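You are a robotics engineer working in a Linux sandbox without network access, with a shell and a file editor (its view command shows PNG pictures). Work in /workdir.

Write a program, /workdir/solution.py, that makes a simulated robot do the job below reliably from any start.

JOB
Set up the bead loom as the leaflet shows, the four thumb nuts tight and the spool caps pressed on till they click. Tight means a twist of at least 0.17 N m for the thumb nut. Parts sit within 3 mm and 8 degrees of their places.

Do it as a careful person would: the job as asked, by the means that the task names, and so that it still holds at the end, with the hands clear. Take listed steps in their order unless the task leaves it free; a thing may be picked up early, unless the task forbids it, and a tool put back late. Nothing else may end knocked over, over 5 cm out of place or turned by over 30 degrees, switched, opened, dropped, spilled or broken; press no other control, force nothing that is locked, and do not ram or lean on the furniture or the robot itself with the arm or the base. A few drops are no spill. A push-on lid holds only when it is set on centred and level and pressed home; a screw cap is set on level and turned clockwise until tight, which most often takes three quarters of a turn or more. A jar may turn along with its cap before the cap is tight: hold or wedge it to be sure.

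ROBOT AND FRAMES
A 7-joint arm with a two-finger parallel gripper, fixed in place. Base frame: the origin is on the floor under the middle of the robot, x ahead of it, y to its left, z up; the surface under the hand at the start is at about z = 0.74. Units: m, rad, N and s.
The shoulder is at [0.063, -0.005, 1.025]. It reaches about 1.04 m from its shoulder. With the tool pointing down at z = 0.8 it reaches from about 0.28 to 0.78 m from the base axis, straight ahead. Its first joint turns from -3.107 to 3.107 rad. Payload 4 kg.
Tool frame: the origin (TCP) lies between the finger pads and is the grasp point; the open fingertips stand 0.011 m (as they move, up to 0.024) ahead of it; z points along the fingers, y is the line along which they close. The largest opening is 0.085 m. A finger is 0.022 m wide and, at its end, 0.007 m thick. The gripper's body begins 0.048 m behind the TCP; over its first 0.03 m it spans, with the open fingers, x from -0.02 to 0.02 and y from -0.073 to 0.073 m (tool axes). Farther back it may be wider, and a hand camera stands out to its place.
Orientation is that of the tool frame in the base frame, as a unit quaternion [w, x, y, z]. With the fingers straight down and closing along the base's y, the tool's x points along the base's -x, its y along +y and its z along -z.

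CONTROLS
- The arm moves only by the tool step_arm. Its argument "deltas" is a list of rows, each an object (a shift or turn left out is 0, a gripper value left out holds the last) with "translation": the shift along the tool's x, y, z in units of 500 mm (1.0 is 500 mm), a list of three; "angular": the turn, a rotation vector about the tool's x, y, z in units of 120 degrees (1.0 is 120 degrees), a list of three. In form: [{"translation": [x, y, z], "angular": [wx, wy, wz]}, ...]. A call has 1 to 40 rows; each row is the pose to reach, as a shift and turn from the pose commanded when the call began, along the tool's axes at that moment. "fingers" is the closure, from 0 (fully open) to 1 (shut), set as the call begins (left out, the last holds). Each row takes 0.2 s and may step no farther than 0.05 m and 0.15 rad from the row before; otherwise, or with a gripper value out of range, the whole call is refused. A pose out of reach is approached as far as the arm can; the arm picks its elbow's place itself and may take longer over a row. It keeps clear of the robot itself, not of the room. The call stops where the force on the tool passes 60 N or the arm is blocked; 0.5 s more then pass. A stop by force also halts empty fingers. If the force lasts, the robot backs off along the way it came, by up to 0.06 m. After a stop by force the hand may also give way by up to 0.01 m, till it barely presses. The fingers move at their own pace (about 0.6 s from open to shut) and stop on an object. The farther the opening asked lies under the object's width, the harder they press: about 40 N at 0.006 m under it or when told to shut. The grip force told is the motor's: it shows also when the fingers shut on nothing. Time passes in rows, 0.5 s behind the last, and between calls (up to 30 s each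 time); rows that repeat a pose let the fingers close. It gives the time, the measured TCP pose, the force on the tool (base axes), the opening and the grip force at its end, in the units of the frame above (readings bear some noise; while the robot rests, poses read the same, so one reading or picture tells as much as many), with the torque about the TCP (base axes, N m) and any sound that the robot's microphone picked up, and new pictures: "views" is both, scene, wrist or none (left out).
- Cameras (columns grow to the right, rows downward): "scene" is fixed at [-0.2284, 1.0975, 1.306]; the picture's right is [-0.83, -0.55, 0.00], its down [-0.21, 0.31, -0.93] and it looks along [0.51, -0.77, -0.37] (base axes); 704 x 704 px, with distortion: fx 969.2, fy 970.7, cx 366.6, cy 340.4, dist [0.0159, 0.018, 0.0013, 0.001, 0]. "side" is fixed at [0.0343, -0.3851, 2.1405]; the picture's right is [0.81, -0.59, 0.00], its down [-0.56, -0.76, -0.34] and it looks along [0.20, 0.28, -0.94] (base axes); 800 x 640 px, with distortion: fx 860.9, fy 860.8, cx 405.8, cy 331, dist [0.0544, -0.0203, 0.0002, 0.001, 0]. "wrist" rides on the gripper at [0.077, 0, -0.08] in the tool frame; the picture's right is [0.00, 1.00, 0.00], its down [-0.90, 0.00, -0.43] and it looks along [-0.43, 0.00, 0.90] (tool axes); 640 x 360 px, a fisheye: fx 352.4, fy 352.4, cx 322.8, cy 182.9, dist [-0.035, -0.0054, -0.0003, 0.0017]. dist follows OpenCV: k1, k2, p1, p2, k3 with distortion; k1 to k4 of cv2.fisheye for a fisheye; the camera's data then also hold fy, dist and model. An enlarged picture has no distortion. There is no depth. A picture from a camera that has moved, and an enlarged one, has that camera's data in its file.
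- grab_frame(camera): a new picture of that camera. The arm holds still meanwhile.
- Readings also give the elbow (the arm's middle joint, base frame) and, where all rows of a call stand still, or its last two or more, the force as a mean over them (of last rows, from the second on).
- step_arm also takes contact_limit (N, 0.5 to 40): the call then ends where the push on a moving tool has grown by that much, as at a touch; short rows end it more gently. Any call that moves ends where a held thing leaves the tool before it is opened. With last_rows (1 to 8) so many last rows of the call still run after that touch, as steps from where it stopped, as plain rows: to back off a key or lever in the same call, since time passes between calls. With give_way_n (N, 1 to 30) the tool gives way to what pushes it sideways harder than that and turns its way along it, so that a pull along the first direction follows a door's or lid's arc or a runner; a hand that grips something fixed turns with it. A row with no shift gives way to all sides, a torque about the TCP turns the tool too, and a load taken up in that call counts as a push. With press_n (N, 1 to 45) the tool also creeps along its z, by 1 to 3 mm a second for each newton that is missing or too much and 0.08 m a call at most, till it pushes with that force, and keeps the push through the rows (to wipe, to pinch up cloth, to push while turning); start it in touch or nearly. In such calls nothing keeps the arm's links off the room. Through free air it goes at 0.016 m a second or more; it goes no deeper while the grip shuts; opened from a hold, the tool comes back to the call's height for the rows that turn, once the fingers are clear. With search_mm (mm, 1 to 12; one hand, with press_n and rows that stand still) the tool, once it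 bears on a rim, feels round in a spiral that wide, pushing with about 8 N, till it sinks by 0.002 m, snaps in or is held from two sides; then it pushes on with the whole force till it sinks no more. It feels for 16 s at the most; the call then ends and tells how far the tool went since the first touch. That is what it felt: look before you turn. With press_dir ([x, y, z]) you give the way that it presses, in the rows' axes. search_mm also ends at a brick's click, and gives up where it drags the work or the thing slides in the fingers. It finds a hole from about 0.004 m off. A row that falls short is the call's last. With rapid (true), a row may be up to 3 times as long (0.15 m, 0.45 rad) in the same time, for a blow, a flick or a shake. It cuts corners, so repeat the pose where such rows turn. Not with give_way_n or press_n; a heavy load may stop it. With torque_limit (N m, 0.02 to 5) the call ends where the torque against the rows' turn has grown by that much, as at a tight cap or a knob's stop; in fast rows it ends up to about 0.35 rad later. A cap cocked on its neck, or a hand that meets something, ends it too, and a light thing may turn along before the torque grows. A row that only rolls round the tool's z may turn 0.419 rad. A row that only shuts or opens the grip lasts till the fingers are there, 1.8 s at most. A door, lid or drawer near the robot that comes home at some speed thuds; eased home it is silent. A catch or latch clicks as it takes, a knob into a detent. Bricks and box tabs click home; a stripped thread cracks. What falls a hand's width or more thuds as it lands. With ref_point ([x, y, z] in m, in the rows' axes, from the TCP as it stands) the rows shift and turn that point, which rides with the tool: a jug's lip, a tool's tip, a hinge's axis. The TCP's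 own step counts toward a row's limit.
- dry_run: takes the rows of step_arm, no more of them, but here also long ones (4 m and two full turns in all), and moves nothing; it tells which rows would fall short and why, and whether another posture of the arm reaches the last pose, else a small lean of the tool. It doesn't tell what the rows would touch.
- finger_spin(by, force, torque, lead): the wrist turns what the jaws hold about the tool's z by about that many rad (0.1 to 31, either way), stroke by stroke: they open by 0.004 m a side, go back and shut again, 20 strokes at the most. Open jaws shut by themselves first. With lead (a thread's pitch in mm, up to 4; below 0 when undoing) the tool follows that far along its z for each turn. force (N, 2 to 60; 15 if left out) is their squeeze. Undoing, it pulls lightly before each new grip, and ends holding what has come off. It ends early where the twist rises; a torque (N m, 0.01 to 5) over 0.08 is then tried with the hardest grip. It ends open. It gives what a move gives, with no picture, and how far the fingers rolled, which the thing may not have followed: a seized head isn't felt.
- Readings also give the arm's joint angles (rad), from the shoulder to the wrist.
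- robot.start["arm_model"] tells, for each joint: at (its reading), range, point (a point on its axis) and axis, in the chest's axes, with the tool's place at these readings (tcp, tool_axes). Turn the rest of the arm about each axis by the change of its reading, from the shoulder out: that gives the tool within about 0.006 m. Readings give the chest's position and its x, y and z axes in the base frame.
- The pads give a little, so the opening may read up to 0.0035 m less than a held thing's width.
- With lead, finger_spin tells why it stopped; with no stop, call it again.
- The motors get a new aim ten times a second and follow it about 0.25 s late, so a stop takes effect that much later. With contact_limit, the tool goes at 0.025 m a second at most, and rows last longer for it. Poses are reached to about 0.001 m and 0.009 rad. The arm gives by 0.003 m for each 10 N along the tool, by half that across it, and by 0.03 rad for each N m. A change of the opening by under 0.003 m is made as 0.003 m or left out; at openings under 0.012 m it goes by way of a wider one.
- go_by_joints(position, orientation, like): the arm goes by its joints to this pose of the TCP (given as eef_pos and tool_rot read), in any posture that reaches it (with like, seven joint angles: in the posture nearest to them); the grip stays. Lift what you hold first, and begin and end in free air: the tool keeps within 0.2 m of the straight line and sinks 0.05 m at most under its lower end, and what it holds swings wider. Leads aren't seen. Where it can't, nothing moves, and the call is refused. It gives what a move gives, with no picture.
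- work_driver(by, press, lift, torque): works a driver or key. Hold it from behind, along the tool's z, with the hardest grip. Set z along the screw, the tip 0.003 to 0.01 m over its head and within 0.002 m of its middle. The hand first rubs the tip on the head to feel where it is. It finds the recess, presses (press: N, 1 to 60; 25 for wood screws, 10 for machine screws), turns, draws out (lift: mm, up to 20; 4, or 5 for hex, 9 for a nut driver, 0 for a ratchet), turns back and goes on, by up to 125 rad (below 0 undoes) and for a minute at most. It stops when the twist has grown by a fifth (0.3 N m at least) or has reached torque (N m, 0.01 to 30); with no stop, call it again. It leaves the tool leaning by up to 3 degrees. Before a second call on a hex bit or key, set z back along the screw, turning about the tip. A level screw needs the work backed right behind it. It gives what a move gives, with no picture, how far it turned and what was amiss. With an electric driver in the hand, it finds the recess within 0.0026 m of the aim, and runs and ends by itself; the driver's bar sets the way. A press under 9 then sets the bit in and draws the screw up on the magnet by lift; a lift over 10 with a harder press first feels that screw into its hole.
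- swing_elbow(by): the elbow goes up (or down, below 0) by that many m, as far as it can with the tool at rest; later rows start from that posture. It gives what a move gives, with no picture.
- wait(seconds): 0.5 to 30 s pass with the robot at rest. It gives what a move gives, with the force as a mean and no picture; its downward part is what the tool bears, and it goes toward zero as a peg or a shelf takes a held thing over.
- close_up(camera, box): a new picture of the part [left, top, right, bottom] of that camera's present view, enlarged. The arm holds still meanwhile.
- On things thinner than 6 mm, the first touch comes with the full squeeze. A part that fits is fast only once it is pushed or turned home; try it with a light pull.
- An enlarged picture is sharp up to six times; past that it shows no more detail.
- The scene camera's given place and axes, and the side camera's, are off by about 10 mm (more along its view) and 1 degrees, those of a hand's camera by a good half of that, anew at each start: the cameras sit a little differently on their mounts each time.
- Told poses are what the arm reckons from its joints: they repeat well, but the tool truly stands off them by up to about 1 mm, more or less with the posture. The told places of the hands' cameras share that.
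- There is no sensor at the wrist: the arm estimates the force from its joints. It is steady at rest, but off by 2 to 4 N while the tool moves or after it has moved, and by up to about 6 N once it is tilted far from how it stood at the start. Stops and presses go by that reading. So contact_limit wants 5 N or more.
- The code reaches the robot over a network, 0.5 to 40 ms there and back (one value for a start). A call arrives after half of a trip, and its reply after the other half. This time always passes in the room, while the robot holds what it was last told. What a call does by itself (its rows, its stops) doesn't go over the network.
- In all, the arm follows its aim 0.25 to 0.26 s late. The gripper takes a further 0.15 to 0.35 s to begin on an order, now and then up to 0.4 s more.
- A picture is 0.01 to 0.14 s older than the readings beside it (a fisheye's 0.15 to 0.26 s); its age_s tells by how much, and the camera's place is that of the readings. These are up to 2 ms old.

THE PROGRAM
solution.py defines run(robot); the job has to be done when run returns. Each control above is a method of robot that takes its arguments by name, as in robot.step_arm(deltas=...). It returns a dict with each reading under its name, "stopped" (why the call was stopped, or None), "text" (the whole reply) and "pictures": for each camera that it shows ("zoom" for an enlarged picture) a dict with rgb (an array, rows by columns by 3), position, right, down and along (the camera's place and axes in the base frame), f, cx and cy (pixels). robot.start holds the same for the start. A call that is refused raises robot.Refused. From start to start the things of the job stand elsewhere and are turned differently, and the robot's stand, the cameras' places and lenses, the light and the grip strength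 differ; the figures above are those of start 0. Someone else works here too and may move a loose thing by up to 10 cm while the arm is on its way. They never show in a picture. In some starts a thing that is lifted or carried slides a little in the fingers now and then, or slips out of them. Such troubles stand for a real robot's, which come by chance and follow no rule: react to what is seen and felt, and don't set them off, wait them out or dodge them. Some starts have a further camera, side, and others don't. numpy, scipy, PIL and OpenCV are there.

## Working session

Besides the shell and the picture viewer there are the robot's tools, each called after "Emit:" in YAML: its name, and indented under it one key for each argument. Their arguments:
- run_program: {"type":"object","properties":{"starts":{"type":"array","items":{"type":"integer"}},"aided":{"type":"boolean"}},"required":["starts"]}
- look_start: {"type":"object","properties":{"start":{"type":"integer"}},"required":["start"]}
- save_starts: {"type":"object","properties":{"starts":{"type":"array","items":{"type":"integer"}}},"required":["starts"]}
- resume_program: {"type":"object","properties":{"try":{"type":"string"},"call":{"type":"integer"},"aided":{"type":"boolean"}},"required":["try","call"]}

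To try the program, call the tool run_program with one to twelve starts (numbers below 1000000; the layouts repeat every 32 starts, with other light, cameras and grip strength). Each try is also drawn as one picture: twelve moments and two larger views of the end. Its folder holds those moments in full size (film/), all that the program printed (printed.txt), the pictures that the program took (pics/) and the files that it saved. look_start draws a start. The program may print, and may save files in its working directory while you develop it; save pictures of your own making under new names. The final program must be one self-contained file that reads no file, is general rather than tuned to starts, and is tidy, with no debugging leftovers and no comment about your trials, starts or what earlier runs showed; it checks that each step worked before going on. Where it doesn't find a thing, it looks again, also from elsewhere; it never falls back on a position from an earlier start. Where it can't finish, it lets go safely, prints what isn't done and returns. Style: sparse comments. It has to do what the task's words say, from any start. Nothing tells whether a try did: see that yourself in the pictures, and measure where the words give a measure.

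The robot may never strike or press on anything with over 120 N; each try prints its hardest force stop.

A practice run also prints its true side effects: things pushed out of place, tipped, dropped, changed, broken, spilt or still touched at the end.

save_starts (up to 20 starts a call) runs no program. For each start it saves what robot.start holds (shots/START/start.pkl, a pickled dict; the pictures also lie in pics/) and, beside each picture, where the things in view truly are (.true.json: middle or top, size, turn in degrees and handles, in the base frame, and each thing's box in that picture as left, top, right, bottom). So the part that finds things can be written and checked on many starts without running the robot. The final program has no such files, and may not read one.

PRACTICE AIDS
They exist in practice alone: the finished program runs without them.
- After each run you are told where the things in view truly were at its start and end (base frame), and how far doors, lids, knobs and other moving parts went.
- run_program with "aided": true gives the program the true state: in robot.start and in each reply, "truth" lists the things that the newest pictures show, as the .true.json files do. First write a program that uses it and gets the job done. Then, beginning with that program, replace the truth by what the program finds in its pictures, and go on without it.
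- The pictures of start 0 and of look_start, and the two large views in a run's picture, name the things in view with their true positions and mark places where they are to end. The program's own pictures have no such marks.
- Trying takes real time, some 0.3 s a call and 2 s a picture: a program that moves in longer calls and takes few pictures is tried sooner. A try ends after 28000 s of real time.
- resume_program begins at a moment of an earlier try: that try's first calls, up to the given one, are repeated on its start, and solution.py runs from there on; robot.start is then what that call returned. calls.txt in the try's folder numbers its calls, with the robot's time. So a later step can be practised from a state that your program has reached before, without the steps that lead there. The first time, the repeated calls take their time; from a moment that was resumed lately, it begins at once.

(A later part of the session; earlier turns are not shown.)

View /tmp/ends050.png

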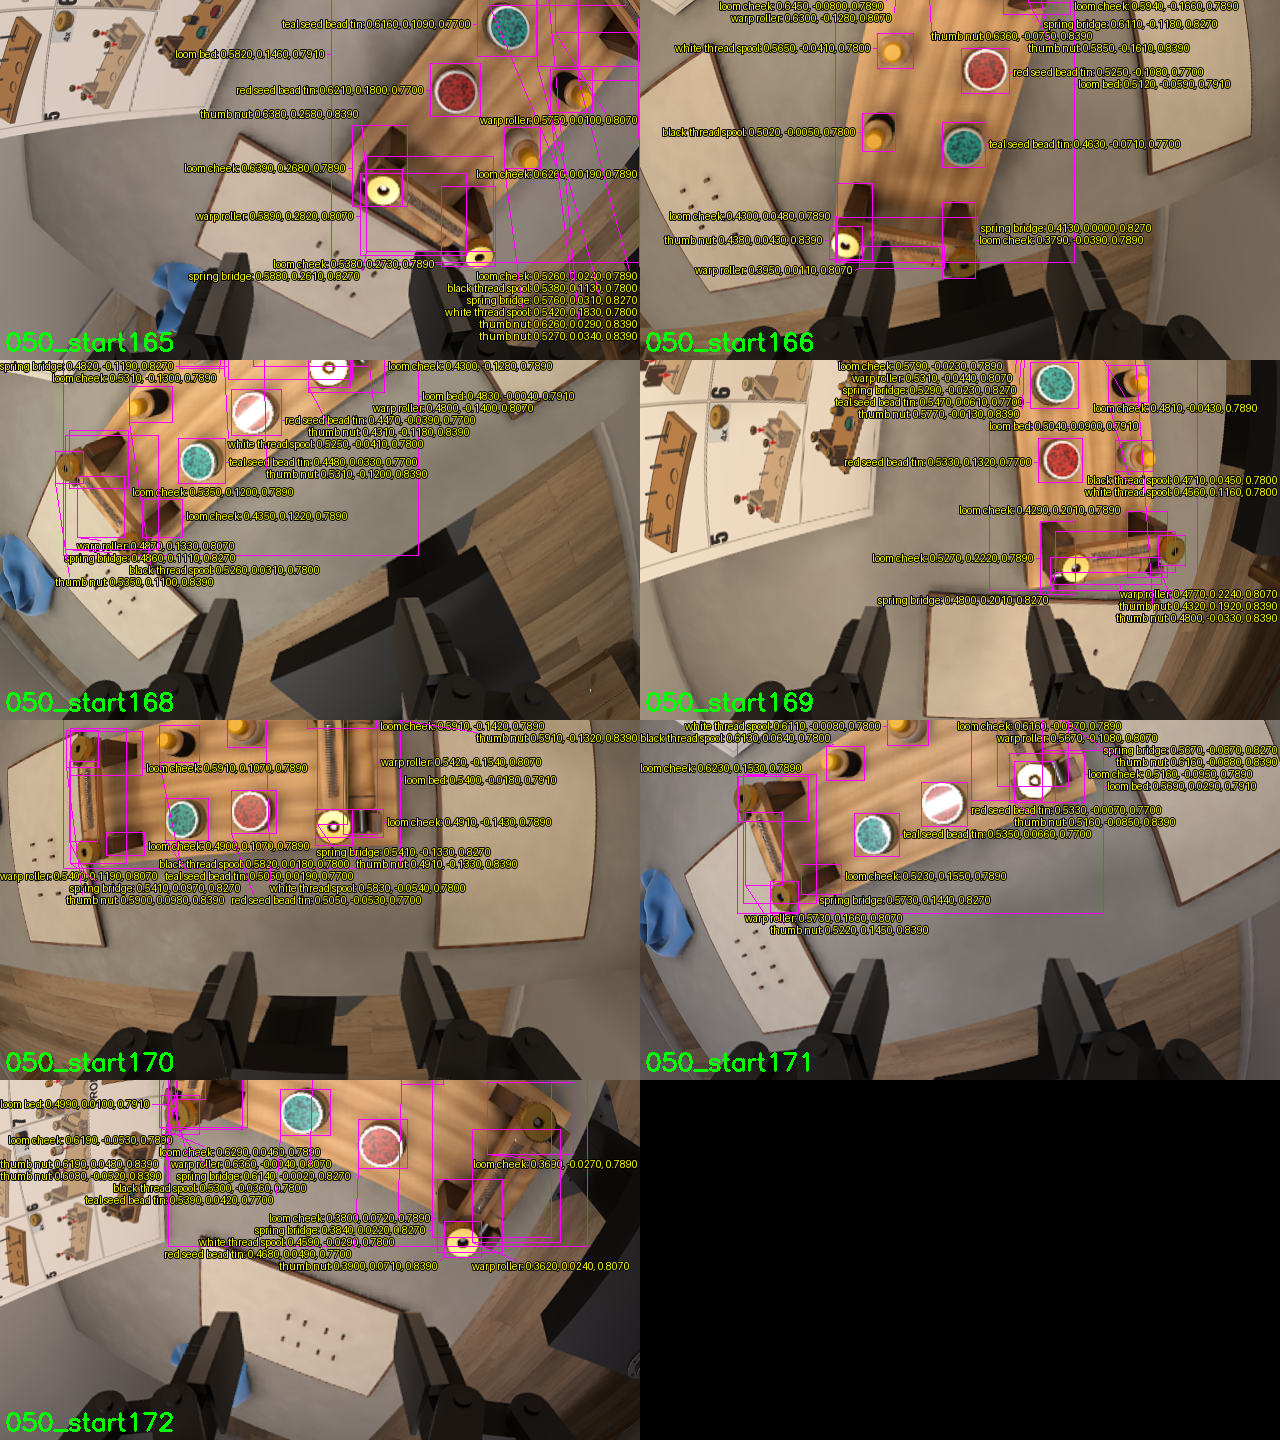

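Emit:
run_program:
  starts: [173,174,175,176,177,178,179,180]

```text
start 173: the program ran to its end; ended at 1927 s after 1402 calls; force stops 0; side effects: none; picture: runs/051_start173/film.png
truly, at the start (base frame, m): loom bed middle [0.531, 0.047, 0.791], turned 166.0 degrees; loom cheek middle [0.608, 0.376, 0.779], turned -127.0 degrees; loom cheek middle [0.803, 0.37, 0.77], turned 124.0 degrees; loom cheek middle [0.51, 0.476, 0.748], turned 4.0 degrees; loom cheek middle [0.734, 0.292, 0.748], turned 123.0 degrees; warp roller middle [0.541, 0.345, 0.76], turned -179.0 degrees; spring bridge middle [0.665, -0.285, 0.757], turned -180.0 degrees; black thread spool middle [0.446, -0.287, 0.765], turned -61.0 degrees; teal seed bead tin middle [0.388, 0.331, 0.758], turned 17.0 degrees; warp roller middle [0.494, 0.274, 0.76], turned -13.0 degrees; spring bridge middle [0.602, -0.325, 0.757], turned -178.0 degrees; white thread spool middle [0.491, -0.182, 0.765], turned 146.0 degrees; red seed bead tin middle [0.391, 0.229, 0.756], turned 160.0 degrees; thumb nut middle [0.538, -0.324, 0.757], turned 29.0 degrees; thumb nut middle [0.554, -0.257, 0.757], turned 90.0 degrees; thumb nut middle [0.608, -0.158, 0.748], turned -178.0 degrees
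truly, at the end (base frame, m): loom bed middle [0.53, 0.049, 0.791], turned 166.0 degrees; loom cheek middle [0.397, 0.031, 0.789], turned 166.0 degrees; loom cheek middle [0.638, -0.03, 0.789], turned -15.0 degrees; loom cheek middle [0.663, 0.067, 0.789], turned -14.0 degrees; loom cheek middle [0.421, 0.129, 0.789], turned 166.0 degrees; warp roller middle [0.662, 0.016, 0.807], turned 165.0 degrees; spring bridge middle [0.641, 0.021, 0.827], turned -14.0 degrees; black thread spool middle [0.554, -0.001, 0.78], turned -26.0 degrees; teal seed bead tin middle [0.574, 0.075, 0.77], turned -158.0 degrees; warp roller middle [0.397, 0.082, 0.807], turned -14.0 degrees; spring bridge middle [0.419, 0.078, 0.827], turned -14.0 degrees; white thread spool middle [0.485, 0.017, 0.78], turned 169.0 degrees; red seed bead tin middle [0.504, 0.093, 0.77], turned -86.0 degrees; thumb nut middle [0.406, 0.029, 0.839], turned 56.0 degrees; thumb nut middle [0.653, 0.07, 0.839], turned 103.0 degrees; thumb nut middle [0.629, -0.027, 0.839], turned -117.0 degrees
The loom is set up.

start 174: the program ran to its end; ended at 2208 s after 1728 calls; force stops 0; side effects: none; picture: runs/051_start174/film.png
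truly, at the start (base frame, m): loom bed middle [0.463, 0.082, 0.791], turned -138.0 degrees; loom cheek middle [0.528, 0.464, 0.779], turned 110.0 degrees; loom cheek middle [0.644, 0.42, 0.748], turned -90.0 degrees; loom cheek middle [0.507, 0.341, 0.779], turned 90.0 degrees; loom cheek middle [0.697, 0.364, 0.77], turned 77.0 degrees; warp roller middle [0.447, 0.386, 0.76], turned -180.0 degrees; spring bridge middle [0.598, -0.257, 0.757], turned 84.0 degrees; black thread spool middle [0.318, -0.33, 0.765], turned 145.0 degrees; teal seed bead tin middle [0.335, 0.398, 0.76], turned -81.0 degrees; warp roller middle [0.393, 0.386, 0.76], turned -180.0 degrees; spring bridge middle [0.511, -0.235, 0.757], turned -180.0 degrees; white thread spool middle [0.354, -0.131, 0.765], turned 29.0 degrees; red seed bead tin middle [0.349, 0.497, 0.756], turned -119.0 degrees; thumb nut middle [0.454, -0.152, 0.757], turned 90.0 degrees; thumb nut middle [0.507, -0.131, 0.757], turned 143.0 degrees; thumb nut middle [0.454, -0.262, 0.757], turned 90.0 degrees
truly, at the end (base frame, m): loom bed middle [0.461, 0.082, 0.791], turned -139.0 degrees; loom cheek middle [0.588, 0.127, 0.789], turned 41.0 degrees; loom cheek middle [0.401, -0.038, 0.789], turned -139.0 degrees; loom cheek middle [0.523, 0.202, 0.789], turned 41.0 degrees; loom cheek middle [0.335, 0.038, 0.789], turned -139.0 degrees; warp roller middle [0.564, 0.173, 0.807], turned 41.0 degrees; spring bridge middle [0.375, 0.006, 0.827], turned 41.0 degrees; black thread spool middle [0.516, 0.074, 0.78], turned -156.0 degrees; teal seed bead tin middle [0.466, 0.133, 0.77], turned -123.0 degrees; warp roller middle [0.359, -0.007, 0.807], turned 41.0 degrees; spring bridge middle [0.548, 0.158, 0.827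], turned -139.0 degrees; white thread spool middle [0.462, 0.027, 0.78], turned 51.0 degrees; red seed bead tin middle [0.411, 0.085, 0.77], turned 163.0 degrees; thumb nut middle [0.408, -0.031, 0.839], turned 90.0 degrees; thumb nut middle [0.342, 0.044, 0.839], turned 153.0 degrees; thumb nut middle [0.581, 0.12, 0.839], turned 122.0 degrees
Looking again: the black spool slipped out of the fingers.
Looking again: the black spool is not where it was.
The loom is set up.

start 175: the program ran to its end; ended at 2177 s after 1600 calls; force stops 0; side effects: none; picture: runs/051_start175/film.png
truly, at the start (base frame, m): loom bed middle [0.564, -0.022, 0.791], turned 88.0 degrees; loom cheek middle [0.399, 0.265, 0.779], turned 77.0 degrees; loom cheek middle [0.684, 0.332, 0.779], turned -35.0 degrees; loom cheek middle [0.439, 0.179, 0.77], turned 170.0 degrees; loom cheek middle [0.784, 0.243, 0.77], turned -4.0 degrees; warp roller middle [0.586, 0.234, 0.76], turned -154.0 degrees; spring bridge middle [0.695, -0.417, 0.757], turned 76.0 degrees; black thread spool middle [0.481, -0.415, 0.765], turned -88.0 degrees; teal seed bead tin middle [0.493, 0.407, 0.757], turned 174.0 degrees; warp roller middle [0.488, 0.296, 0.76], turned 179.0 degrees; spring bridge middle [0.611, -0.335, 0.757], turned -180.0 degrees; white thread spool middle [0.449, -0.231, 0.765], turned -73.0 degrees; red seed bead tin middle [0.565, 0.404, 0.757], turned -3.0 degrees; thumb nut middle [0.542, -0.231, 0.757], turned -1.0 degrees; thumb nut middle [0.554, -0.307, 0.757], turned 90.0 degrees; thumb nut middle [0.503, -0.352, 0.757], turned -171.0 degrees
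truly, at the end (base frame, m): loom bed middle [0.564, -0.018, 0.791], turned 88.0 degrees; loom cheek middle [0.61, -0.145, 0.789], turned -92.0 degrees; loom cheek middle [0.51, -0.141, 0.789], turned -92.0 degrees; loom cheek middle [0.619, 0.105, 0.789], turned 88.0 degrees; loom cheek middle [0.52, 0.109, 0.789], turned 88.0 degrees; warp roller middle [0.559, -0.154, 0.807], turned 88.0 degrees; spring bridge middle [0.56, -0.133, 0.827], turned 88.0 degrees; black thread spool middle [0.522, -0.053, 0.78], turned -79.0 degrees; teal seed bead tin middle [0.6, -0.056, 0.77], turned 34.0 degrees; warp roller middle [0.57, 0.119, 0.807], turned 87.0 degrees; spring bridge middle [0.57, 0.097, 0.827], turned -92.0 degrees; white thread spool middle [0.524, 0.02, 0.78], turned -7.0 degrees; red seed bead tin middle [0.602, 0.017, 0.77], turned -147.0 degrees; thumb nut middle [0.61, -0.135, 0.839], turned 23.0 degrees; thumb nut middle [0.51, -0.131, 0.839], turned 95.0 degrees; thumb nut middle [0.519, 0.099, 0.839], turned -127.0 degrees
Looking again: the cheek slipped out of the fingers.
Looking again: the thumb nut slipped out of the fingers.
Looking again: the red tin slipped out of the fingers.
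The loom is set up.

start 176: the program ran to its end; ended at 1935 s after 1402 calls; force stops 0; side effects: none; picture: runs/051_start176/film.png
truly, at the start (base frame, m): loom bed middle [0.496, -0.03, 0.791], turned 91.0 degrees; loom cheek middle [0.495, 0.438, 0.749], turned -1.0 degrees; loom cheek middle [0.59, 0.309, 0.748], turned -101.0 degrees; loom cheek middle [0.457, 0.245, 0.779], turned 90.0 degrees; loom cheek middle [0.65, 0.253, 0.77], turned -23.0 degrees; warp roller middle [0.397, 0.29, 0.76], turned -180.0 degrees; spring bridge middle [0.515, -0.431, 0.757], turned 103.0 degrees; black thread spool middle [0.524, -0.375, 0.765], turned 47.0 degrees; teal seed bead tin middle [0.26, 0.271, 0.76], turned -44.0 degrees; warp roller middle [0.343, 0.29, 0.76], turned -180.0 degrees; spring bridge middle [0.461, -0.335, 0.757], turned -180.0 degrees; white thread spool middle [0.234, -0.244, 0.753], turned -90.0 degrees; red seed bead tin middle [0.251, 0.353, 0.76], turned -67.0 degrees; thumb nut middle [0.363, -0.251, 0.757], turned 120.0 degrees; thumb nut middle [0.398, -0.313, 0.757], turned 78.0 degrees; thumb nut middle [0.394, -0.363, 0.757], turned -33.0 degrees
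truly, at the end (base frame, m): loom bed middle [0.496, -0.027, 0.791], turned 90.0 degrees; loom cheek middle [0.446, 0.097, 0.789], turned 90.0 degrees; loom cheek middle [0.545, 0.098, 0.789], turned 90.0 degrees; loom cheek middle [0.546, -0.153, 0.789], turned -90.0 degrees; loom cheek middle [0.446, -0.153, 0.789], turned -90.0 degrees; warp roller middle [0.497, -0.164, 0.807], turned 90.0 degrees; spring bridge middle [0.497, -0.143, 0.827], turned 90.0 degrees; black thread spool middle [0.454, -0.064, 0.78], turned 41.0 degrees; teal seed bead tin middle [0.531, -0.064, 0.77], turned -140.0 degrees; warp roller middle [0.496, 0.109, 0.807], turned 90.0 degrees; spring bridge middle [0.496, 0.088, 0.827], turned -90.0 degrees; white thread spool middle [0.454, 0.008, 0.78], turned 46.0 degrees; red seed bead tin middle [0.532, 0.008, 0.77], turned 67.0 degrees; thumb nut middle [0.546, -0.142, 0.839], turned 140.0 degrees; thumb nut middle [0.446, 0.088, 0.839], turned 124.0 degrees; thumb nut middle [0.446, -0.142, 0.839], turned -8.0 degrees
The loom is set up.

start 177: the program ran to its end; ended at 1877 s after 1429 calls; force stops 0; side effects: none; picture: runs/051_start177/film.png
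truly, at the start (base frame, m): loom bed middle [0.519, 0.031, 0.791], turned -95.0 degrees; loom cheek middle [0.614, 0.431, 0.77], turned -92.0 degrees; loom cheek middle [0.565, 0.385, 0.779], turned 90.0 degrees; loom cheek middle [0.31, 0.481, 0.748], turned -177.0 degrees; loom cheek middle [0.728, 0.288, 0.77], turned 97.0 degrees; warp roller middle [0.447, 0.34, 0.76], turned -180.0 degrees; spring bridge middle [0.565, -0.285, 0.757], turned -180.0 degrees; black thread spool middle [0.301, -0.327, 0.765], turned 83.0 degrees; teal seed bead tin middle [0.366, 0.232, 0.757], turned -128.0 degrees; warp roller middle [0.393, 0.34, 0.76], turned -180.0 degrees; spring bridge middle [0.511, -0.285, 0.757], turned -180.0 degrees; white thread spool middle [0.623, -0.383, 0.753], turned 90.0 degrees; red seed bead tin middle [0.343, 0.349, 0.76], turned 170.0 degrees; thumb nut middle [0.454, -0.202, 0.757], turned 90.0 degrees; thumb nut middle [0.407, -0.209, 0.757], turned -141.0 degrees; thumb nut middle [0.442, -0.296, 0.757], turned -91.0 degrees
truly, at the end (base frame, m): loom bed middle [0.518, 0.035, 0.791], turned -95.0 degrees; loom cheek middle [0.457, -0.084, 0.789], turned -95.0 degrees; loom cheek middle [0.479, 0.165, 0.789], turned 85.0 degrees; loom cheek middle [0.556, -0.094, 0.789], turned -95.0 degrees; loom cheek middle [0.579, 0.155, 0.789], turned 85.0 degrees; warp roller middle [0.506, -0.1, 0.807], turned 85.0 degrees; spring bridge middle [0.529, 0.149, 0.827], turned -95.0 degrees; black thread spool middle [0.563, 0.068, 0.78], turned 172.0 degrees; teal seed bead tin middle [0.486, 0.075, 0.77], turned 4.0 degrees; warp roller middle [0.532, 0.172, 0.807], turned 85.0 degrees; spring bridge middle [0.507, -0.078, 0.827],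 turned -95.0 degrees; white thread spool middle [0.557, -0.004, 0.78], turned -5.0 degrees; red seed bead tin middle [0.478, 0.003, 0.77], turned 169.0 degrees; thumb nut middle [0.478, 0.154, 0.839], turned 122.0 degrees; thumb nut middle [0.578, 0.145, 0.839], turned -97.0 degrees; thumb nut middle [0.557, -0.084, 0.839], turned -78.0 degrees
The loom is set up.

start 178: the program ran to its end; ended at 1933 s after 1465 calls; force stops 0; side effects: none; picture: runs/051_start178/film.png
truly, at the start (base frame, m): loom bed middle [0.519, -0.036, 0.791], turned 0.0 degrees; loom cheek middle [0.577, 0.32, 0.779], turned 71.0 degrees; loom cheek middle [0.642, 0.263, 0.779], turned -74.0 degrees; loom cheek middle [0.559, 0.193, 0.779], turned 88.0 degrees; loom cheek middle [0.647, 0.162, 0.779], turned -135.0 degrees; warp roller middle [0.501, 0.239, 0.76], turned 178.0 degrees; spring bridge middle [0.632, -0.367, 0.757], turned 14.0 degrees; black thread spool middle [0.415, -0.357, 0.765], turned 56.0 degrees; teal seed bead tin middle [0.362, 0.162, 0.76], turned 144.0 degrees; warp roller middle [0.447, 0.241, 0.76], turned 178.0 degrees; spring bridge middle [0.561, -0.385, 0.757], turned -180.0 degrees; white thread spool middle [0.619, -0.528, 0.753], turned -5.0 degrees; red seed bead tin middle [0.345, 0.286, 0.757], turned 54.0 degrees; thumb nut middle [0.517, -0.29, 0.757], turned 25.0 degrees; thumb nut middle [0.504, -0.357, 0.757], turned 90.0 degrees; thumb nut middle [0.504, -0.412, 0.757], turned 90.0 degrees
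truly, at the end (base frame, m): loom bed middle [0.519, -0.035, 0.791], turned 0.0 degrees; loom cheek middle [0.644, -0.085, 0.789], turned 0.0 degrees; loom cheek middle [0.394, -0.084, 0.789], turned 180.0 degrees; loom cheek middle [0.644, 0.015, 0.789], turned 0.0 degrees; loom cheek middle [0.394, 0.016, 0.789], turned 180.0 degrees; warp roller middle [0.656, -0.035, 0.807], turned 0.0 degrees; spring bridge middle [0.634, -0.035, 0.827], turned 0.0 degrees; black thread spool middle [0.483, 0.007, 0.78], turned 100.0 degrees; teal seed bead tin middle [0.483, -0.071, 0.77], turned 113.0 degrees; warp roller middle [0.383, -0.034, 0.807], turned 0.0 degrees; spring bridge middle [0.404, -0.035, 0.827], turned 180.0 degrees; white thread spool middle [0.555, 0.008, 0.78], turned -108.0 degrees; red seed bead tin middle [0.555, -0.07, 0.77], turned -135.0 degrees; thumb nut middle [0.633, -0.085, 0.839], turned 32.0 degrees; thumb nut middle [0.403, -0.085, 0.839], turned 106.0 degrees; thumb nut middle [0.634, 0.015, 0.839], turned 116.0 degrees
The loom is set up.

start 179: the program ran to its end; ended at 1975 s after 1415 calls; force stops 0; side effects: none; picture: runs/051_start179/film.png
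truly, at the start (base frame, m): loom bed middle [0.455, 0.039, 0.791], turned -165.0 degrees; loom cheek middle [0.635, 0.456, 0.748], turned -127.0 degrees; loom cheek middle [0.555, 0.422, 0.779], turned 87.0 degrees; loom cheek middle [0.444, 0.529, 0.748], turned -3.0 degrees; loom cheek middle [0.637, 0.328, 0.77], turned 13.0 degrees; warp roller middle [0.354, 0.245, 0.751], turned -94.0 degrees; spring bridge middle [0.572, -0.299, 0.757], turned 22.0 degrees; black thread spool middle [0.445, -0.322, 0.765], turned 61.0 degrees; teal seed bead tin middle [0.506, 0.431, 0.76], turned -96.0 degrees; warp roller middle [0.381, 0.386, 0.76], turned 177.0 degrees; spring bridge middle [0.511, -0.235, 0.757], turned -180.0 degrees; white thread spool middle [0.343, -0.167, 0.765], turned -64.0 degrees; red seed bead tin middle [0.312, 0.474, 0.76], turned -26.0 degrees; thumb nut middle [0.448, -0.133, 0.757], turned 146.0 degrees; thumb nut middle [0.454, -0.207, 0.757], turned 90.0 degrees; thumb nut middle [0.454, -0.262, 0.757], turned 90.0 degrees
truly, at the end (base frame, m): loom bed middle [0.453, 0.039, 0.791], turned -166.0 degrees; loom cheek middle [0.586, 0.022, 0.789], turned 14.0 degrees; loom cheek middle [0.319, 0.056, 0.789], turned -166.0 degrees; loom cheek middle [0.344, -0.04, 0.789], turned -166.0 degrees; loom cheek middle [0.561, 0.119, 0.789], turned 14.0 degrees; warp roller middle [0.585, 0.074, 0.807], turned -166.0 degrees; spring bridge middle [0.563, 0.067, 0.827], turned 15.0 degrees; black thread spool middle [0.498, 0.007, 0.78], turned 103.0 degrees; teal seed bead tin middle [0.479, 0.083, 0.77], turned -132.0 degrees; warp roller middle [0.321, 0.006, 0.807], turned 14.0 degrees; spring bridge middle [0.341, 0.01, 0.827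], turned -165.0 degrees; white thread spool middle [0.428, -0.011, 0.78], turned -35.0 degrees; red seed bead tin middle [0.409, 0.065, 0.77], turned -77.0 degrees; thumb nut middle [0.329, 0.059, 0.839], turned 159.0 degrees; thumb nut middle [0.552, 0.116, 0.839], turned 120.0 degrees; thumb nut middle [0.354, -0.038, 0.839], turned 106.0 degrees
The loom is set up.

start 180: the program ran to its end; ended at 2433 s after 1719 calls; force stops 0; side effects: none; picture: runs/051_start180/film.png
truly, at the start (base frame, m): loom bed middle [0.459, 0.11, 0.791], turned -11.0 degrees; loom cheek middle [0.487, 0.491, 0.779], turned -81.0 degrees; loom cheek middle [0.644, 0.552, 0.77], turned 92.0 degrees; loom cheek middle [0.42, 0.525, 0.779], turned -180.0 degrees; loom cheek middle [0.542, 0.415, 0.779], turned 119.0 degrees; warp roller middle [0.435, 0.437, 0.76], turned -171.0 degrees; spring bridge middle [0.565, -0.185, 0.757], turned -180.0 degrees; black thread spool middle [0.399, -0.236, 0.765], turned -11.0 degrees; teal seed bead tin middle [0.329, 0.376, 0.76], turned 99.0 degrees; warp roller middle [0.381, 0.429, 0.76], turned -171.0 degrees; spring bridge middle [0.511, -0.185, 0.757], turned -180.0 degrees; white thread spool middle [0.405, -0.317, 0.753], turned 177.0 degrees; red seed bead tin middle [0.293, 0.502, 0.76], turned 140.0 degrees; thumb nut middle [0.461, -0.03, 0.748], turned 103.0 degrees; thumb nut middle [0.5, -0.082, 0.757], turned -52.0 degrees; thumb nut middle [0.454, -0.212, 0.757], turned 90.0 degrees
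truly, at the end (base frame, m): loom bed middle [0.458, 0.108, 0.791], turned -10.0 degrees; loom cheek middle [0.344, 0.18, 0.789], turned 170.0 degrees; loom cheek middle [0.59, 0.135, 0.789], turned -11.0 degrees; loom cheek middle [0.326, 0.082, 0.789], turned 169.0 degrees; loom cheek middle [0.572, 0.036, 0.789], turned -11.0 degrees; warp roller middle [0.592, 0.083, 0.807], turned 169.0 degrees; spring bridge middle [0.572, 0.088, 0.827], turned -10.0 degrees; black thread spool middle [0.431, 0.156, 0.78], turned 56.0 degrees; teal seed bead tin middle [0.417, 0.079, 0.77], turned 51.0 degrees; warp roller middle [0.323, 0.133, 0.807], turned 170.0 degrees; spring bridge middle [0.345, 0.129, 0.827], turned -11.0 degrees; white thread spool middle [0.501, 0.144, 0.78], turned 103.0 degrees; red seed bead tin middle [0.487, 0.066, 0.77], turned 81.0 degrees; thumb nut middle [0.336, 0.08, 0.839], turned 108.0 degrees; thumb nut middle [0.58, 0.137, 0.839], turned -48.0 degrees; thumb nut middle [0.562, 0.038, 0.839], turned 112.0 degrees
Looking again: the cheek slipped out of the fingers.
Looking again: the black spool slipped out of the fingers.
Looking again: the white spool slipped out of the fingers.
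Looking again: the teal tin slipped out of the fingers.
The loom is set up.
```

```bash
cd /workdir && cat dev/ends.py && ls runs/051_start173 runs/051_start173/film | head -40 && ls runs/051_start173/pics | tail -8 && python3 dev/ends.py /tmp/ends051.png 051_start173 051_start174 051_start175 051_start176 051_start177 051_start178 051_start179 051_start180; tail -5 runs/051_start173/calls.txt
```

```text
import sys,glob,cv2,numpy as np
ims=[]
for d in sys.argv[2:]:
    im=cv2.imread(f'/workdir/runs/{d}/film/'+sorted(__import__('os').listdir(f'/workdir/runs/{d}/film'))[-1])
    f=cv2.imread(f'/workdir/runs/{d}/film.png')
    w=f[620:980,640:1280].copy(); cv2.putText(w,d,(5,350),0,.8,(0,255,0),2); ims.append(w)
while len(ims)%2: ims.append(0*ims[0])
cv2.imwrite(sys.argv[1],np.vstack([np.hstack(ims[k:k+2]) for k in range(0,len(ims),2)]))
runs/051_start173:
calls.txt
film
film.png
pics
printed.txt
solution.py

runs/051_start173/film:
00_0s.png
01_51s.png
02_126s.png
03_208s.png
04_329s.png
05_451s.png
06_690s.png
07_893s.png
08_1100s.png
09_1361s.png
10_1589s.png
11_1927s.png
844_zoom.json
844_zoom.png
852_zoom.json
852_zoom.png
856_zoom.json
856_zoom.png
858_zoom.json
858_zoom.png
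1398 1922.8 s step_arm
1399 1922.8 s close_up
1400 1924.4 s step_arm
1401 1925.3 s step_arm
1402 1926.8 s step_arm
```

View /tmp/ends051.png

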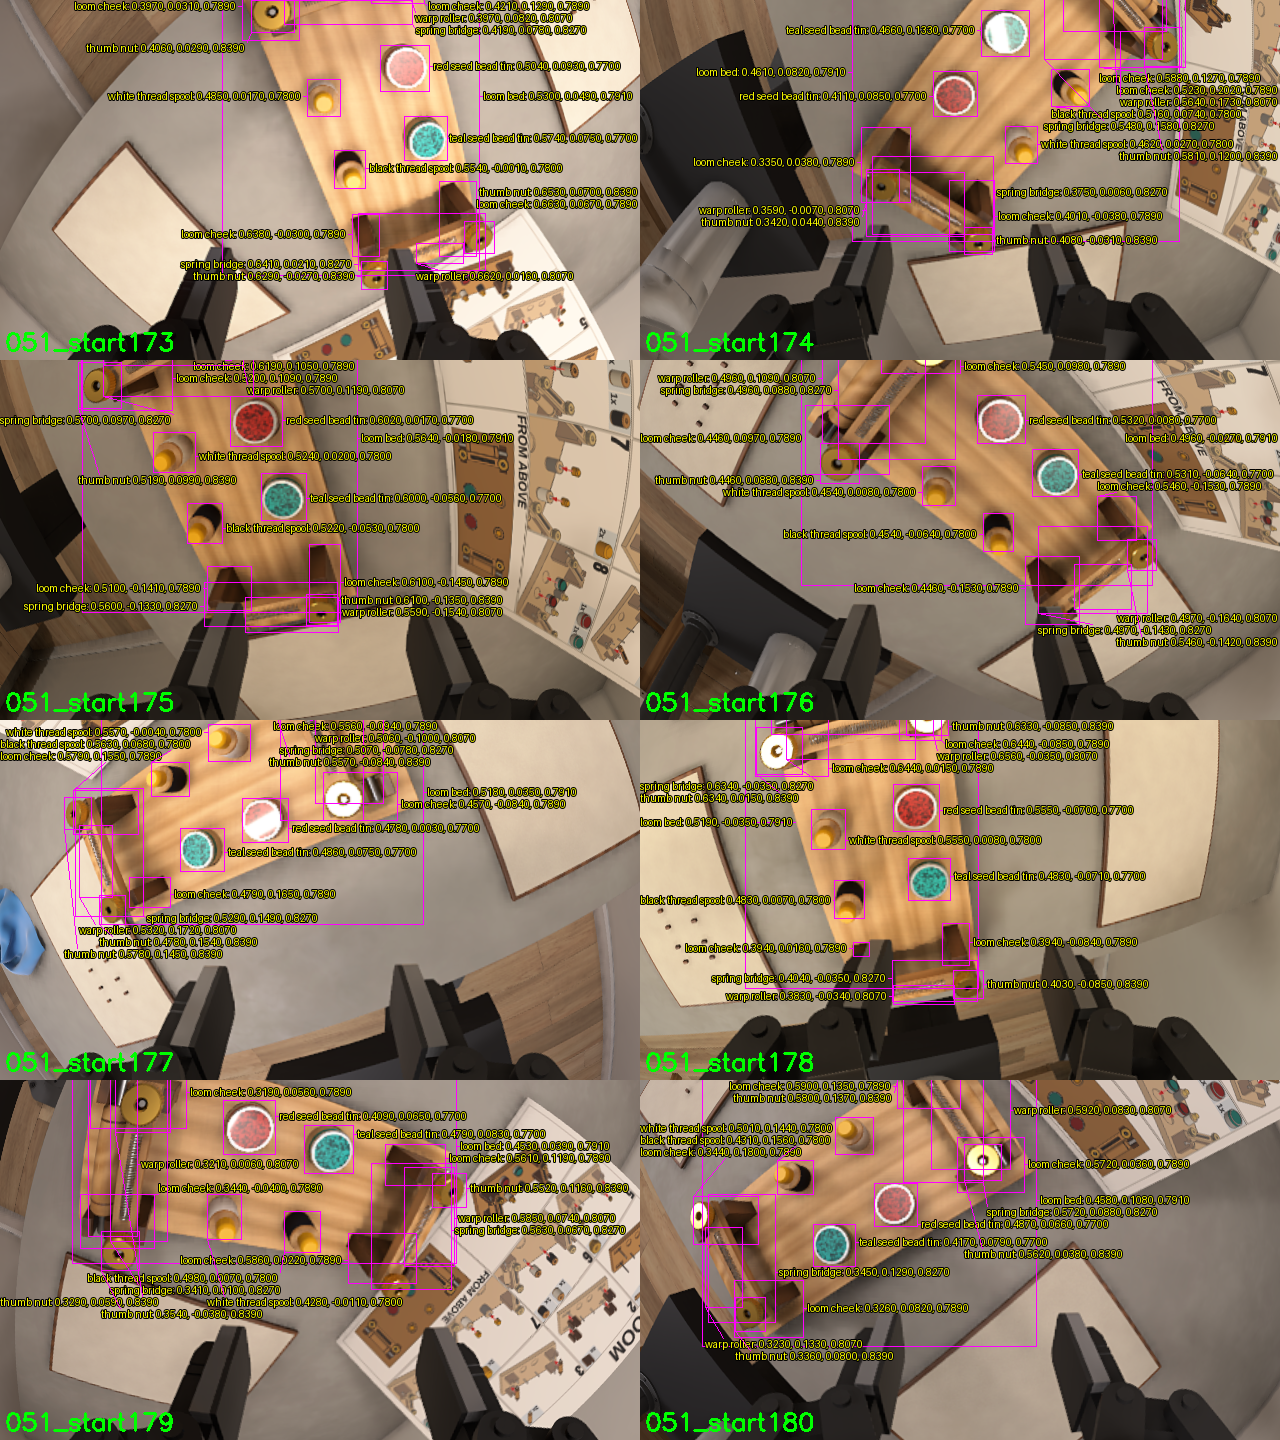

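View /workdir/runs/051_start180/film.png

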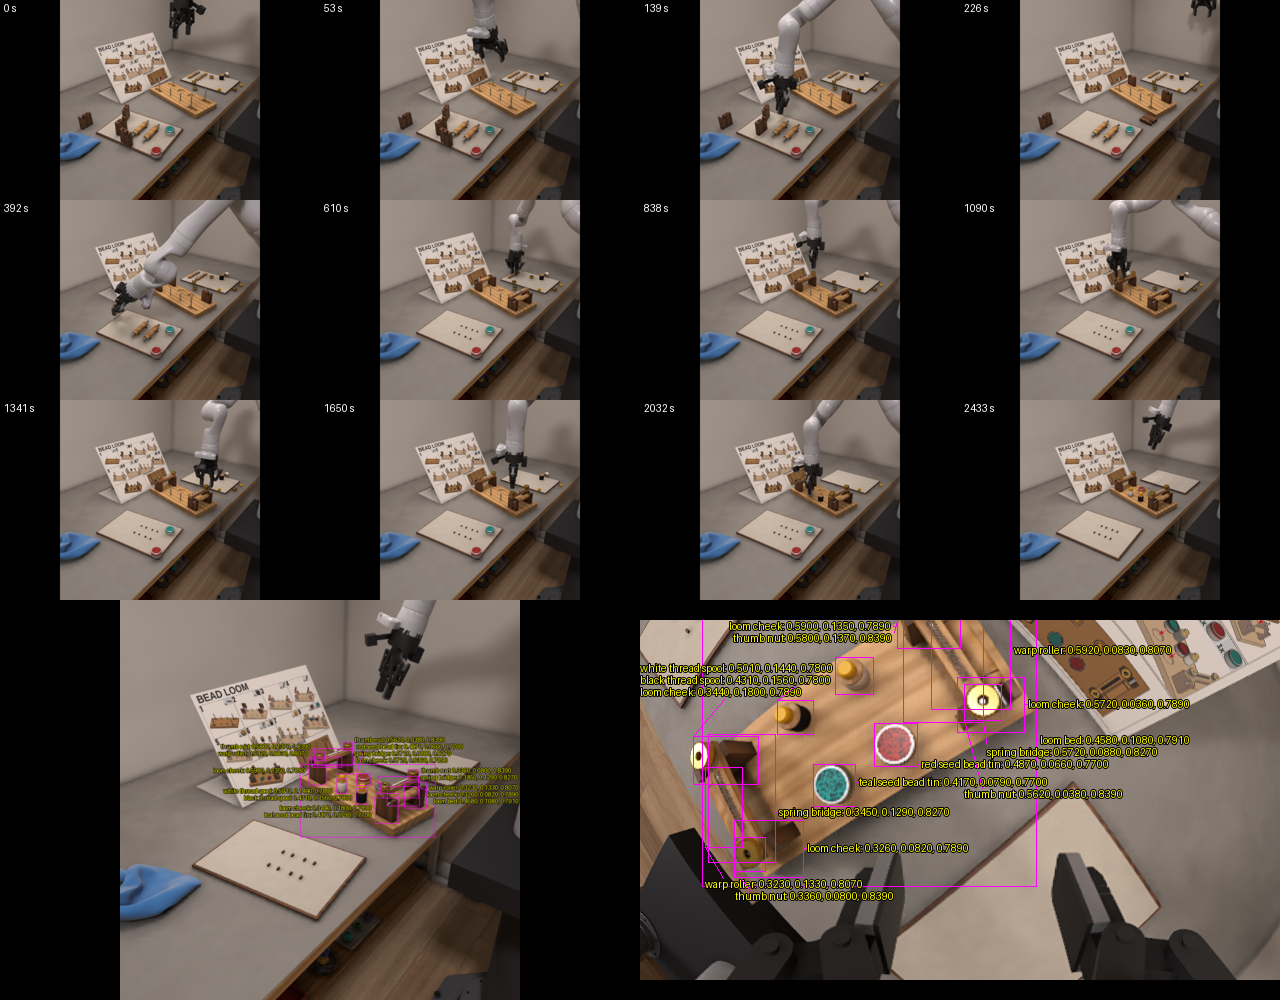

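```bash
cd /workdir && cat > /tmp/scene_ends.py <<'E'
import sys,os,cv2,numpy as np
ims=[]
for d in sys.argv[2:]:
    p=f'/workdir/runs/{d}/film/'
    im=cv2.imread(p+sorted(os.listdir(p))[-1])
    f=cv2.imread(f'/workdir/runs/{d}/film.png')[600:1000,120:520].astype(int)
    m=(f[...,0]>180)&(f[...,2]>180)&(f[...,1]<90)
    ys,xs=np.nonzero(m)
    s=im.shape[0]/400
    if len(xs):
        cx,cy=(xs.min()+xs.max())/2*s,(ys.min()+ys.max())/2*s
        h=max((xs.max()-xs.min())*s/2+14,(ys.max()-ys.min())*s/2*4/3+14)
    else:
        cx,cy,h=im.shape[1]/2,im.shape[0]/2,im.shape[1]/2
    M=np.array([[240/h,0,240-cx*240/h],[0,240/h,180-cy*240/h]])
    w=cv2.warpAffine(im,M,(480,360),flags=cv2.INTER_CUBIC)
    cv2.putText(w,d,(5,350),0,.7,(0,255,0),2); ims.append(w)
    print(d,im.shape,round(h))
while len(ims)%3: ims.append(0*ims[0])
cv2.imwrite(sys.argv[1],np.vstack([np.hstack(ims[k:k+3]) for k in range(0,len(ims),3)]))
E
python3 /tmp/scene_ends.py /tmp/scene_ends_last.png 050_start170 050_start171 050_start172 051_start173 051_start174 051_start175 051_start176 051_start177 051_start178 051_start179 051_start180
cmp solution.py runs/051_start180/solution.py && cmp solution.py runs/050_start165/solution.py && echo "same file in both batches"
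grep -nE "open\(|pickle|imread|imwrite|truth|np\.load|np\.save|import " solution.py | head -30; echo; grep -nE "#" solution.py | head -60; echo; grep -n "print(" solution.py; cat runs/050_start16[5-9]/printed.txt runs/050_start17[0-2]/printed.txt
```

```text
050_start170 (400, 640, 3) 66
050_start171 (400, 640, 3) 84
050_start172 (400, 640, 3) 83
051_start173 (400, 640, 3) 70
051_start174 (400, 640, 3) 86
051_start175 (400, 640, 3) 88
051_start176 (400, 640, 3) 80
051_start177 (400, 640, 3) 79
051_start178 (400, 640, 3) 96
051_start179 (400, 640, 3) 84
051_start180 (400, 640, 3) 81
same file in both batches
2:import copy
3:import functools
4:import itertools
6:import cv2
7:import numpy as np
8:from scipy import ndimage
9:from scipy.spatial.transform import Rotation

16:# ---------------------------------------------------------------- geometry
117:# ---------------------------------------------------------------- models of the things
119:# Modes of each colour: lightness, red over green and green over blue (logs, against the table), then their spreads.
273:# The bed's frame: on the table under its middle, x along it, the wells at -y.
424:# ---------------------------------------------------------------- pictures and fitting
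609:            # Each view may be off a little by itself, as the arm's own reckoning is.
618:# ---------------------------------------------------------------- finding the things
1053:# ---------------------------------------------------------------- finding a fallen part by its edges
1165:# ---------------------------------------------------------------- the arm
1472:# ---------------------------------------------------------------- room for the hand
1539:# ---------------------------------------------------------------- choosing grasps, places and ways
1587:# In the leaflet's order.
1909:# ---------------------------------------------------------------- the job
1932:    # ------------------------------------------------------------ moving
2011:    # ------------------------------------------------------------ looking
2155:    # ------------------------------------------------------------ handling
2290:    # ------------------------------------------------------------ securing
2376:    # ------------------------------------------------------------ the order of things

2494:                print(f'Looking again: {trouble}.')
2513:                print(f'Ending: {trouble}.')
2515:        print('Not done: ' + ', '.join(left) + '.' if left else 'The loom is set up.')
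Looking again: the cheek slipped out of the fingers.
Looking again: the thumb nut slipped out of the fingers.
The loom is set up.
The loom is set up.
Looking again: the black spool slipped out of the fingers.
Looking again: the spool cap slipped out of the fingers.
Looking again: no spool cap is in sight.
Looking again: no spool cap is in sight.
Looking again: no spool cap is in sight.
Looking again: no spool cap is in sight.
Looking again: no spool cap is in sight.
Looking again: no spool cap is in sight.
Looking again: no spool cap is in sight.
Looking again: no spool cap is in sight.
Looking again: no spool cap is in sight.
Looking again: no spool cap is in sight.
Looking again: no spool cap is in sight.
Not done: 1 x spool cap, 1 x teal tin, 1 x red tin.
Looking again: the cheek slipped out of the fingers.
Looking again: the roller slipped out of the fingers.
Looking again: the roller slipped out of the fingers.
Looking again: the thumb nut slipped out of the fingers.
Looking again: the thumb nut slipped out of the fingers.
Looking again: the black spool slipped out of the fingers.
Looking again: the spool cap slipped out of the fingers.
The loom is set up.
The loom is set up.
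Looking again: the roller is not clear to see in the fingers.
The loom is set up.
The loom is set up.
The loom is set up.
```

```bash
cd /workdir && sed -i 's|cx,cy=(xs.min()+xs.max())/2\*s,|cx,cy=120+(xs.min()+xs.max())/2*s,|' /tmp/scene_ends.py && python3 /tmp/scene_ends.py /tmp/scene_ends_last.png 050_start165 050_start166 050_start168 050_start169 050_start170 050_start171 050_start172 051_start173 051_start174 051_start175 051_start176 051_start177 051_start178 051_start179 051_start180 >/dev/null; sed -n 2290,2376p solution.py; sed -n 2470,2528p solution.py
```

```text
    # ------------------------------------------------------------ securing

    def turning_room(self, thing, place, opening, most):
        """The upright tool pose at a place from which the hand can roll farthest, up to that angle, and how far."""
        tools, free = self.planner(thing).uprights(place, opening)
        if not free.any():
            raise Trouble(f'there is no room for the hand at the {thing.kind.name}')
        first, last = longest_run(free, round(most / YAW_STEP))
        return tools[first], YAW_STEP * (last - first)

    def run_down(self, nut, seat):
        """Runs the nut down its rod, stroke by stroke."""
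        arm, handling = self.arm, HANDLING[NUT]
        opening, lowest = handling.width + 10 * MM, (self.scene.bed @ seat @ handling.grasp)[2, 3]
        start, stroke = self.turning_room(nut, np.r_[nut.place[:2], lowest], opening, 3.0)
        if stroke < 0.5:
            raise Trouble('there is no room to turn the nut')
        height = self.nut_heights.get(seat.tobytes(), handling.proud)
        left, stalls = height / PITCH * 2 * np.pi + 0.3, 0
        self.go(shifted(start, 0.03 * EZ), opening)
        arm.rest()
        if self.feel_down(shifted(start, height * EZ)) > 2.5 * MM:
            raise Trouble('the fingers do not get round the nut')
        while left > 0.1 and stalls < 3:
            arm.rest()
            arm.line(shifted(start, min(left * PITCH / (2 * np.pi), height) * EZ), settle=1)
            arm.set_opening(0.0)
            if not self.grips(handling.width):
                raise Trouble('the nut is not between the fingers')
            asked = min(stroke, left)
            turned = arm.roll(asked, PITCH * asked / (2 * np.pi), torque_limit=0.3)
            arm.set_opening(opening)
            left, stalls = left - turned, stalls + 1 if turned < asked - 0.2 else 0
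            self.nut_heights[seat.tobytes()] = max(left, 0) * PITCH / (2 * np.pi)
            if stalls and left < 1.5:
                break
            arm.roll(-turned)
        self.back_off(0.03)

    def twist_top(self, nut, seat):
        """Twists the nut with the fingertips pressed on its top. Gives the torque, and its height over the seat."""
        arm, home = self.arm, self.scene.bed @ seat
        top = np.r_[nut.place[:2], home[2, 3] + nut.shape.high[2] + finger_tip(TIPS_APART)]
        start, _ = self.turning_room(nut, top, TIPS_APART, 0.8)
        self.go(shifted(start, 0.02 * EZ), TIPS_APART)
        unloaded = np.mean(arm.twist(24))
        arm.place_exactly(shifted(start, 9 * MM * EZ))
        idle = arm.force
        pressed = arm.bear_down(idle + 48 * EZ, top[2] - 5 * MM)
        torque = np.mean(arm.twist(30, idle + 48 * EZ)[12:]) - unloaded if pressed else 0.0
        height = arm.tool[2, 3] - top[2] + PAD_GIVE
        arm.ease_off(idle)
        self.back_off(0.03)
        if height < -3 * MM:
            raise Trouble('the fingertips missed the nut')
        return torque, height

    def tighten(self, nut, seat):
        """Screws the nut on. The pads may slip on its rim before it is tight, so the last twist is given from above.
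        True if the nut is down and that twist was hard enough."""
        self.run_down(nut, seat)
        for _ in range(3):
            torque, height = self.twist_top(nut, seat)
            if not 0.5 * TIGHT < torque < TIGHT:
                break
        self.nut_heights[seat.tobytes()] = np.clip(height, 0.2 * MM, HANDLING[NUT].proud)
        nut.pose[2, 3] += height - self.height_over(nut, seat)
        return torque >= TIGHT and height < 0.6 * HANDLING[NUT].proud

    def press(self, cap, seat):
        """Presses the cap down with the shut fingertips till it clicks. True if it is home."""
        arm = self.arm
        top = cap.place + (cap.shape.high[2] + finger_tip(0.0)) * EZ
        start, _ = self.turning_room(cap, top, 0.0, 0.0)
        self.go(shifted(start, 0.05 * EZ), 0.0)
        self.come_to(shifted(start, 3 * MM * EZ))
        idle = arm.force
        for force in (20, 35, 52):
            if not arm.bear_down(idle + force * EZ, top[2] - 7 * MM, True) or arm.clicks > self.clicks_spent:
                break
        clicked, self.clicks_spent = arm.clicks > self.clicks_spent, arm.clicks
        arm.ease_off(idle)
        self.back_off(0.06)
        self.inspect(cap)
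        return self.sits_in(cap, seat) and (clicked or self.height_over(cap, seat) < 0.5 * MM)

    # ------------------------------------------------------------ the order of things
        if not self.held:
            arm.set_opening(min(arm.opening + RELEASE, FULL_OPENING))
        if self.scene:
            self.lift_clear()
        if self.held:
            self.set_down()

    def work(self):
        """Goes through the steps. After any trouble it looks the table over and goes on."""
        tries, most, lost, looked_over = 0, 0, True, False
        while tries < PATIENCE and not looked_over:
            tries += 1
            try:
                if lost:
                    self.get_clear()
                    self.survey()
                    lost = False
                elif self.next_kind():
                    self.advance(self.next_kind())
                    lost = tries % 8 == 0
                else:
                    self.look_over()
                    looked_over, lost = not self.next_kind(), True
            except (Trouble, self.arm.robot.Refused, np.linalg.LinAlgError) as trouble:
                print(f'Looking again: {trouble}.')
                lost = True
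            if self.scene and len(self.scene.fitted) > most:
                tries, most = 0, len(self.scene.fitted)

    def lay_down(self):
        if self.held:
            self.feel_down(shifted(self.arm.aim, (TABLE - self.arm.aim[2, 3]) * EZ))
            self.let_go()

    def withdraw(self):
        self.arm.line(shifted(self.arm.aim, max(1.0 - self.arm.aim[2, 3], 0.01) * EZ), settle=2)

    def finish(self):
        """Leaves the hand empty and clear, and tells what isn't done."""
        for step in (self.get_clear, self.lay_down, self.withdraw):
            try:
                step()
            except (Trouble, self.arm.robot.Refused) as trouble:
                print(f'Ending: {trouble}.')
        left = [f'{len(self.open_seats(kind))} x {kind.name}' for kind in HANDLING if self.open_seats(kind)]
        print('Not done: ' + ', '.join(left) + '.' if left else 'The loom is set up.')


def longest_run(free, most):
    """The ends of the longest run of free places, cut down to that length, and as near to the middle as can be."""
    runs = [(first, last) for first in range(len(free)) for last in range(first, min(first + most + 1, len(free)))
            if free[first:last + 1].all()]
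    return max(runs, key=lambda run: (run[1] - run[0], -abs(sum(run) + 1 - len(free))), default=(0, 0))


def run(robot):
    job = Job(robot)
    job.work()
    job.finish()
```

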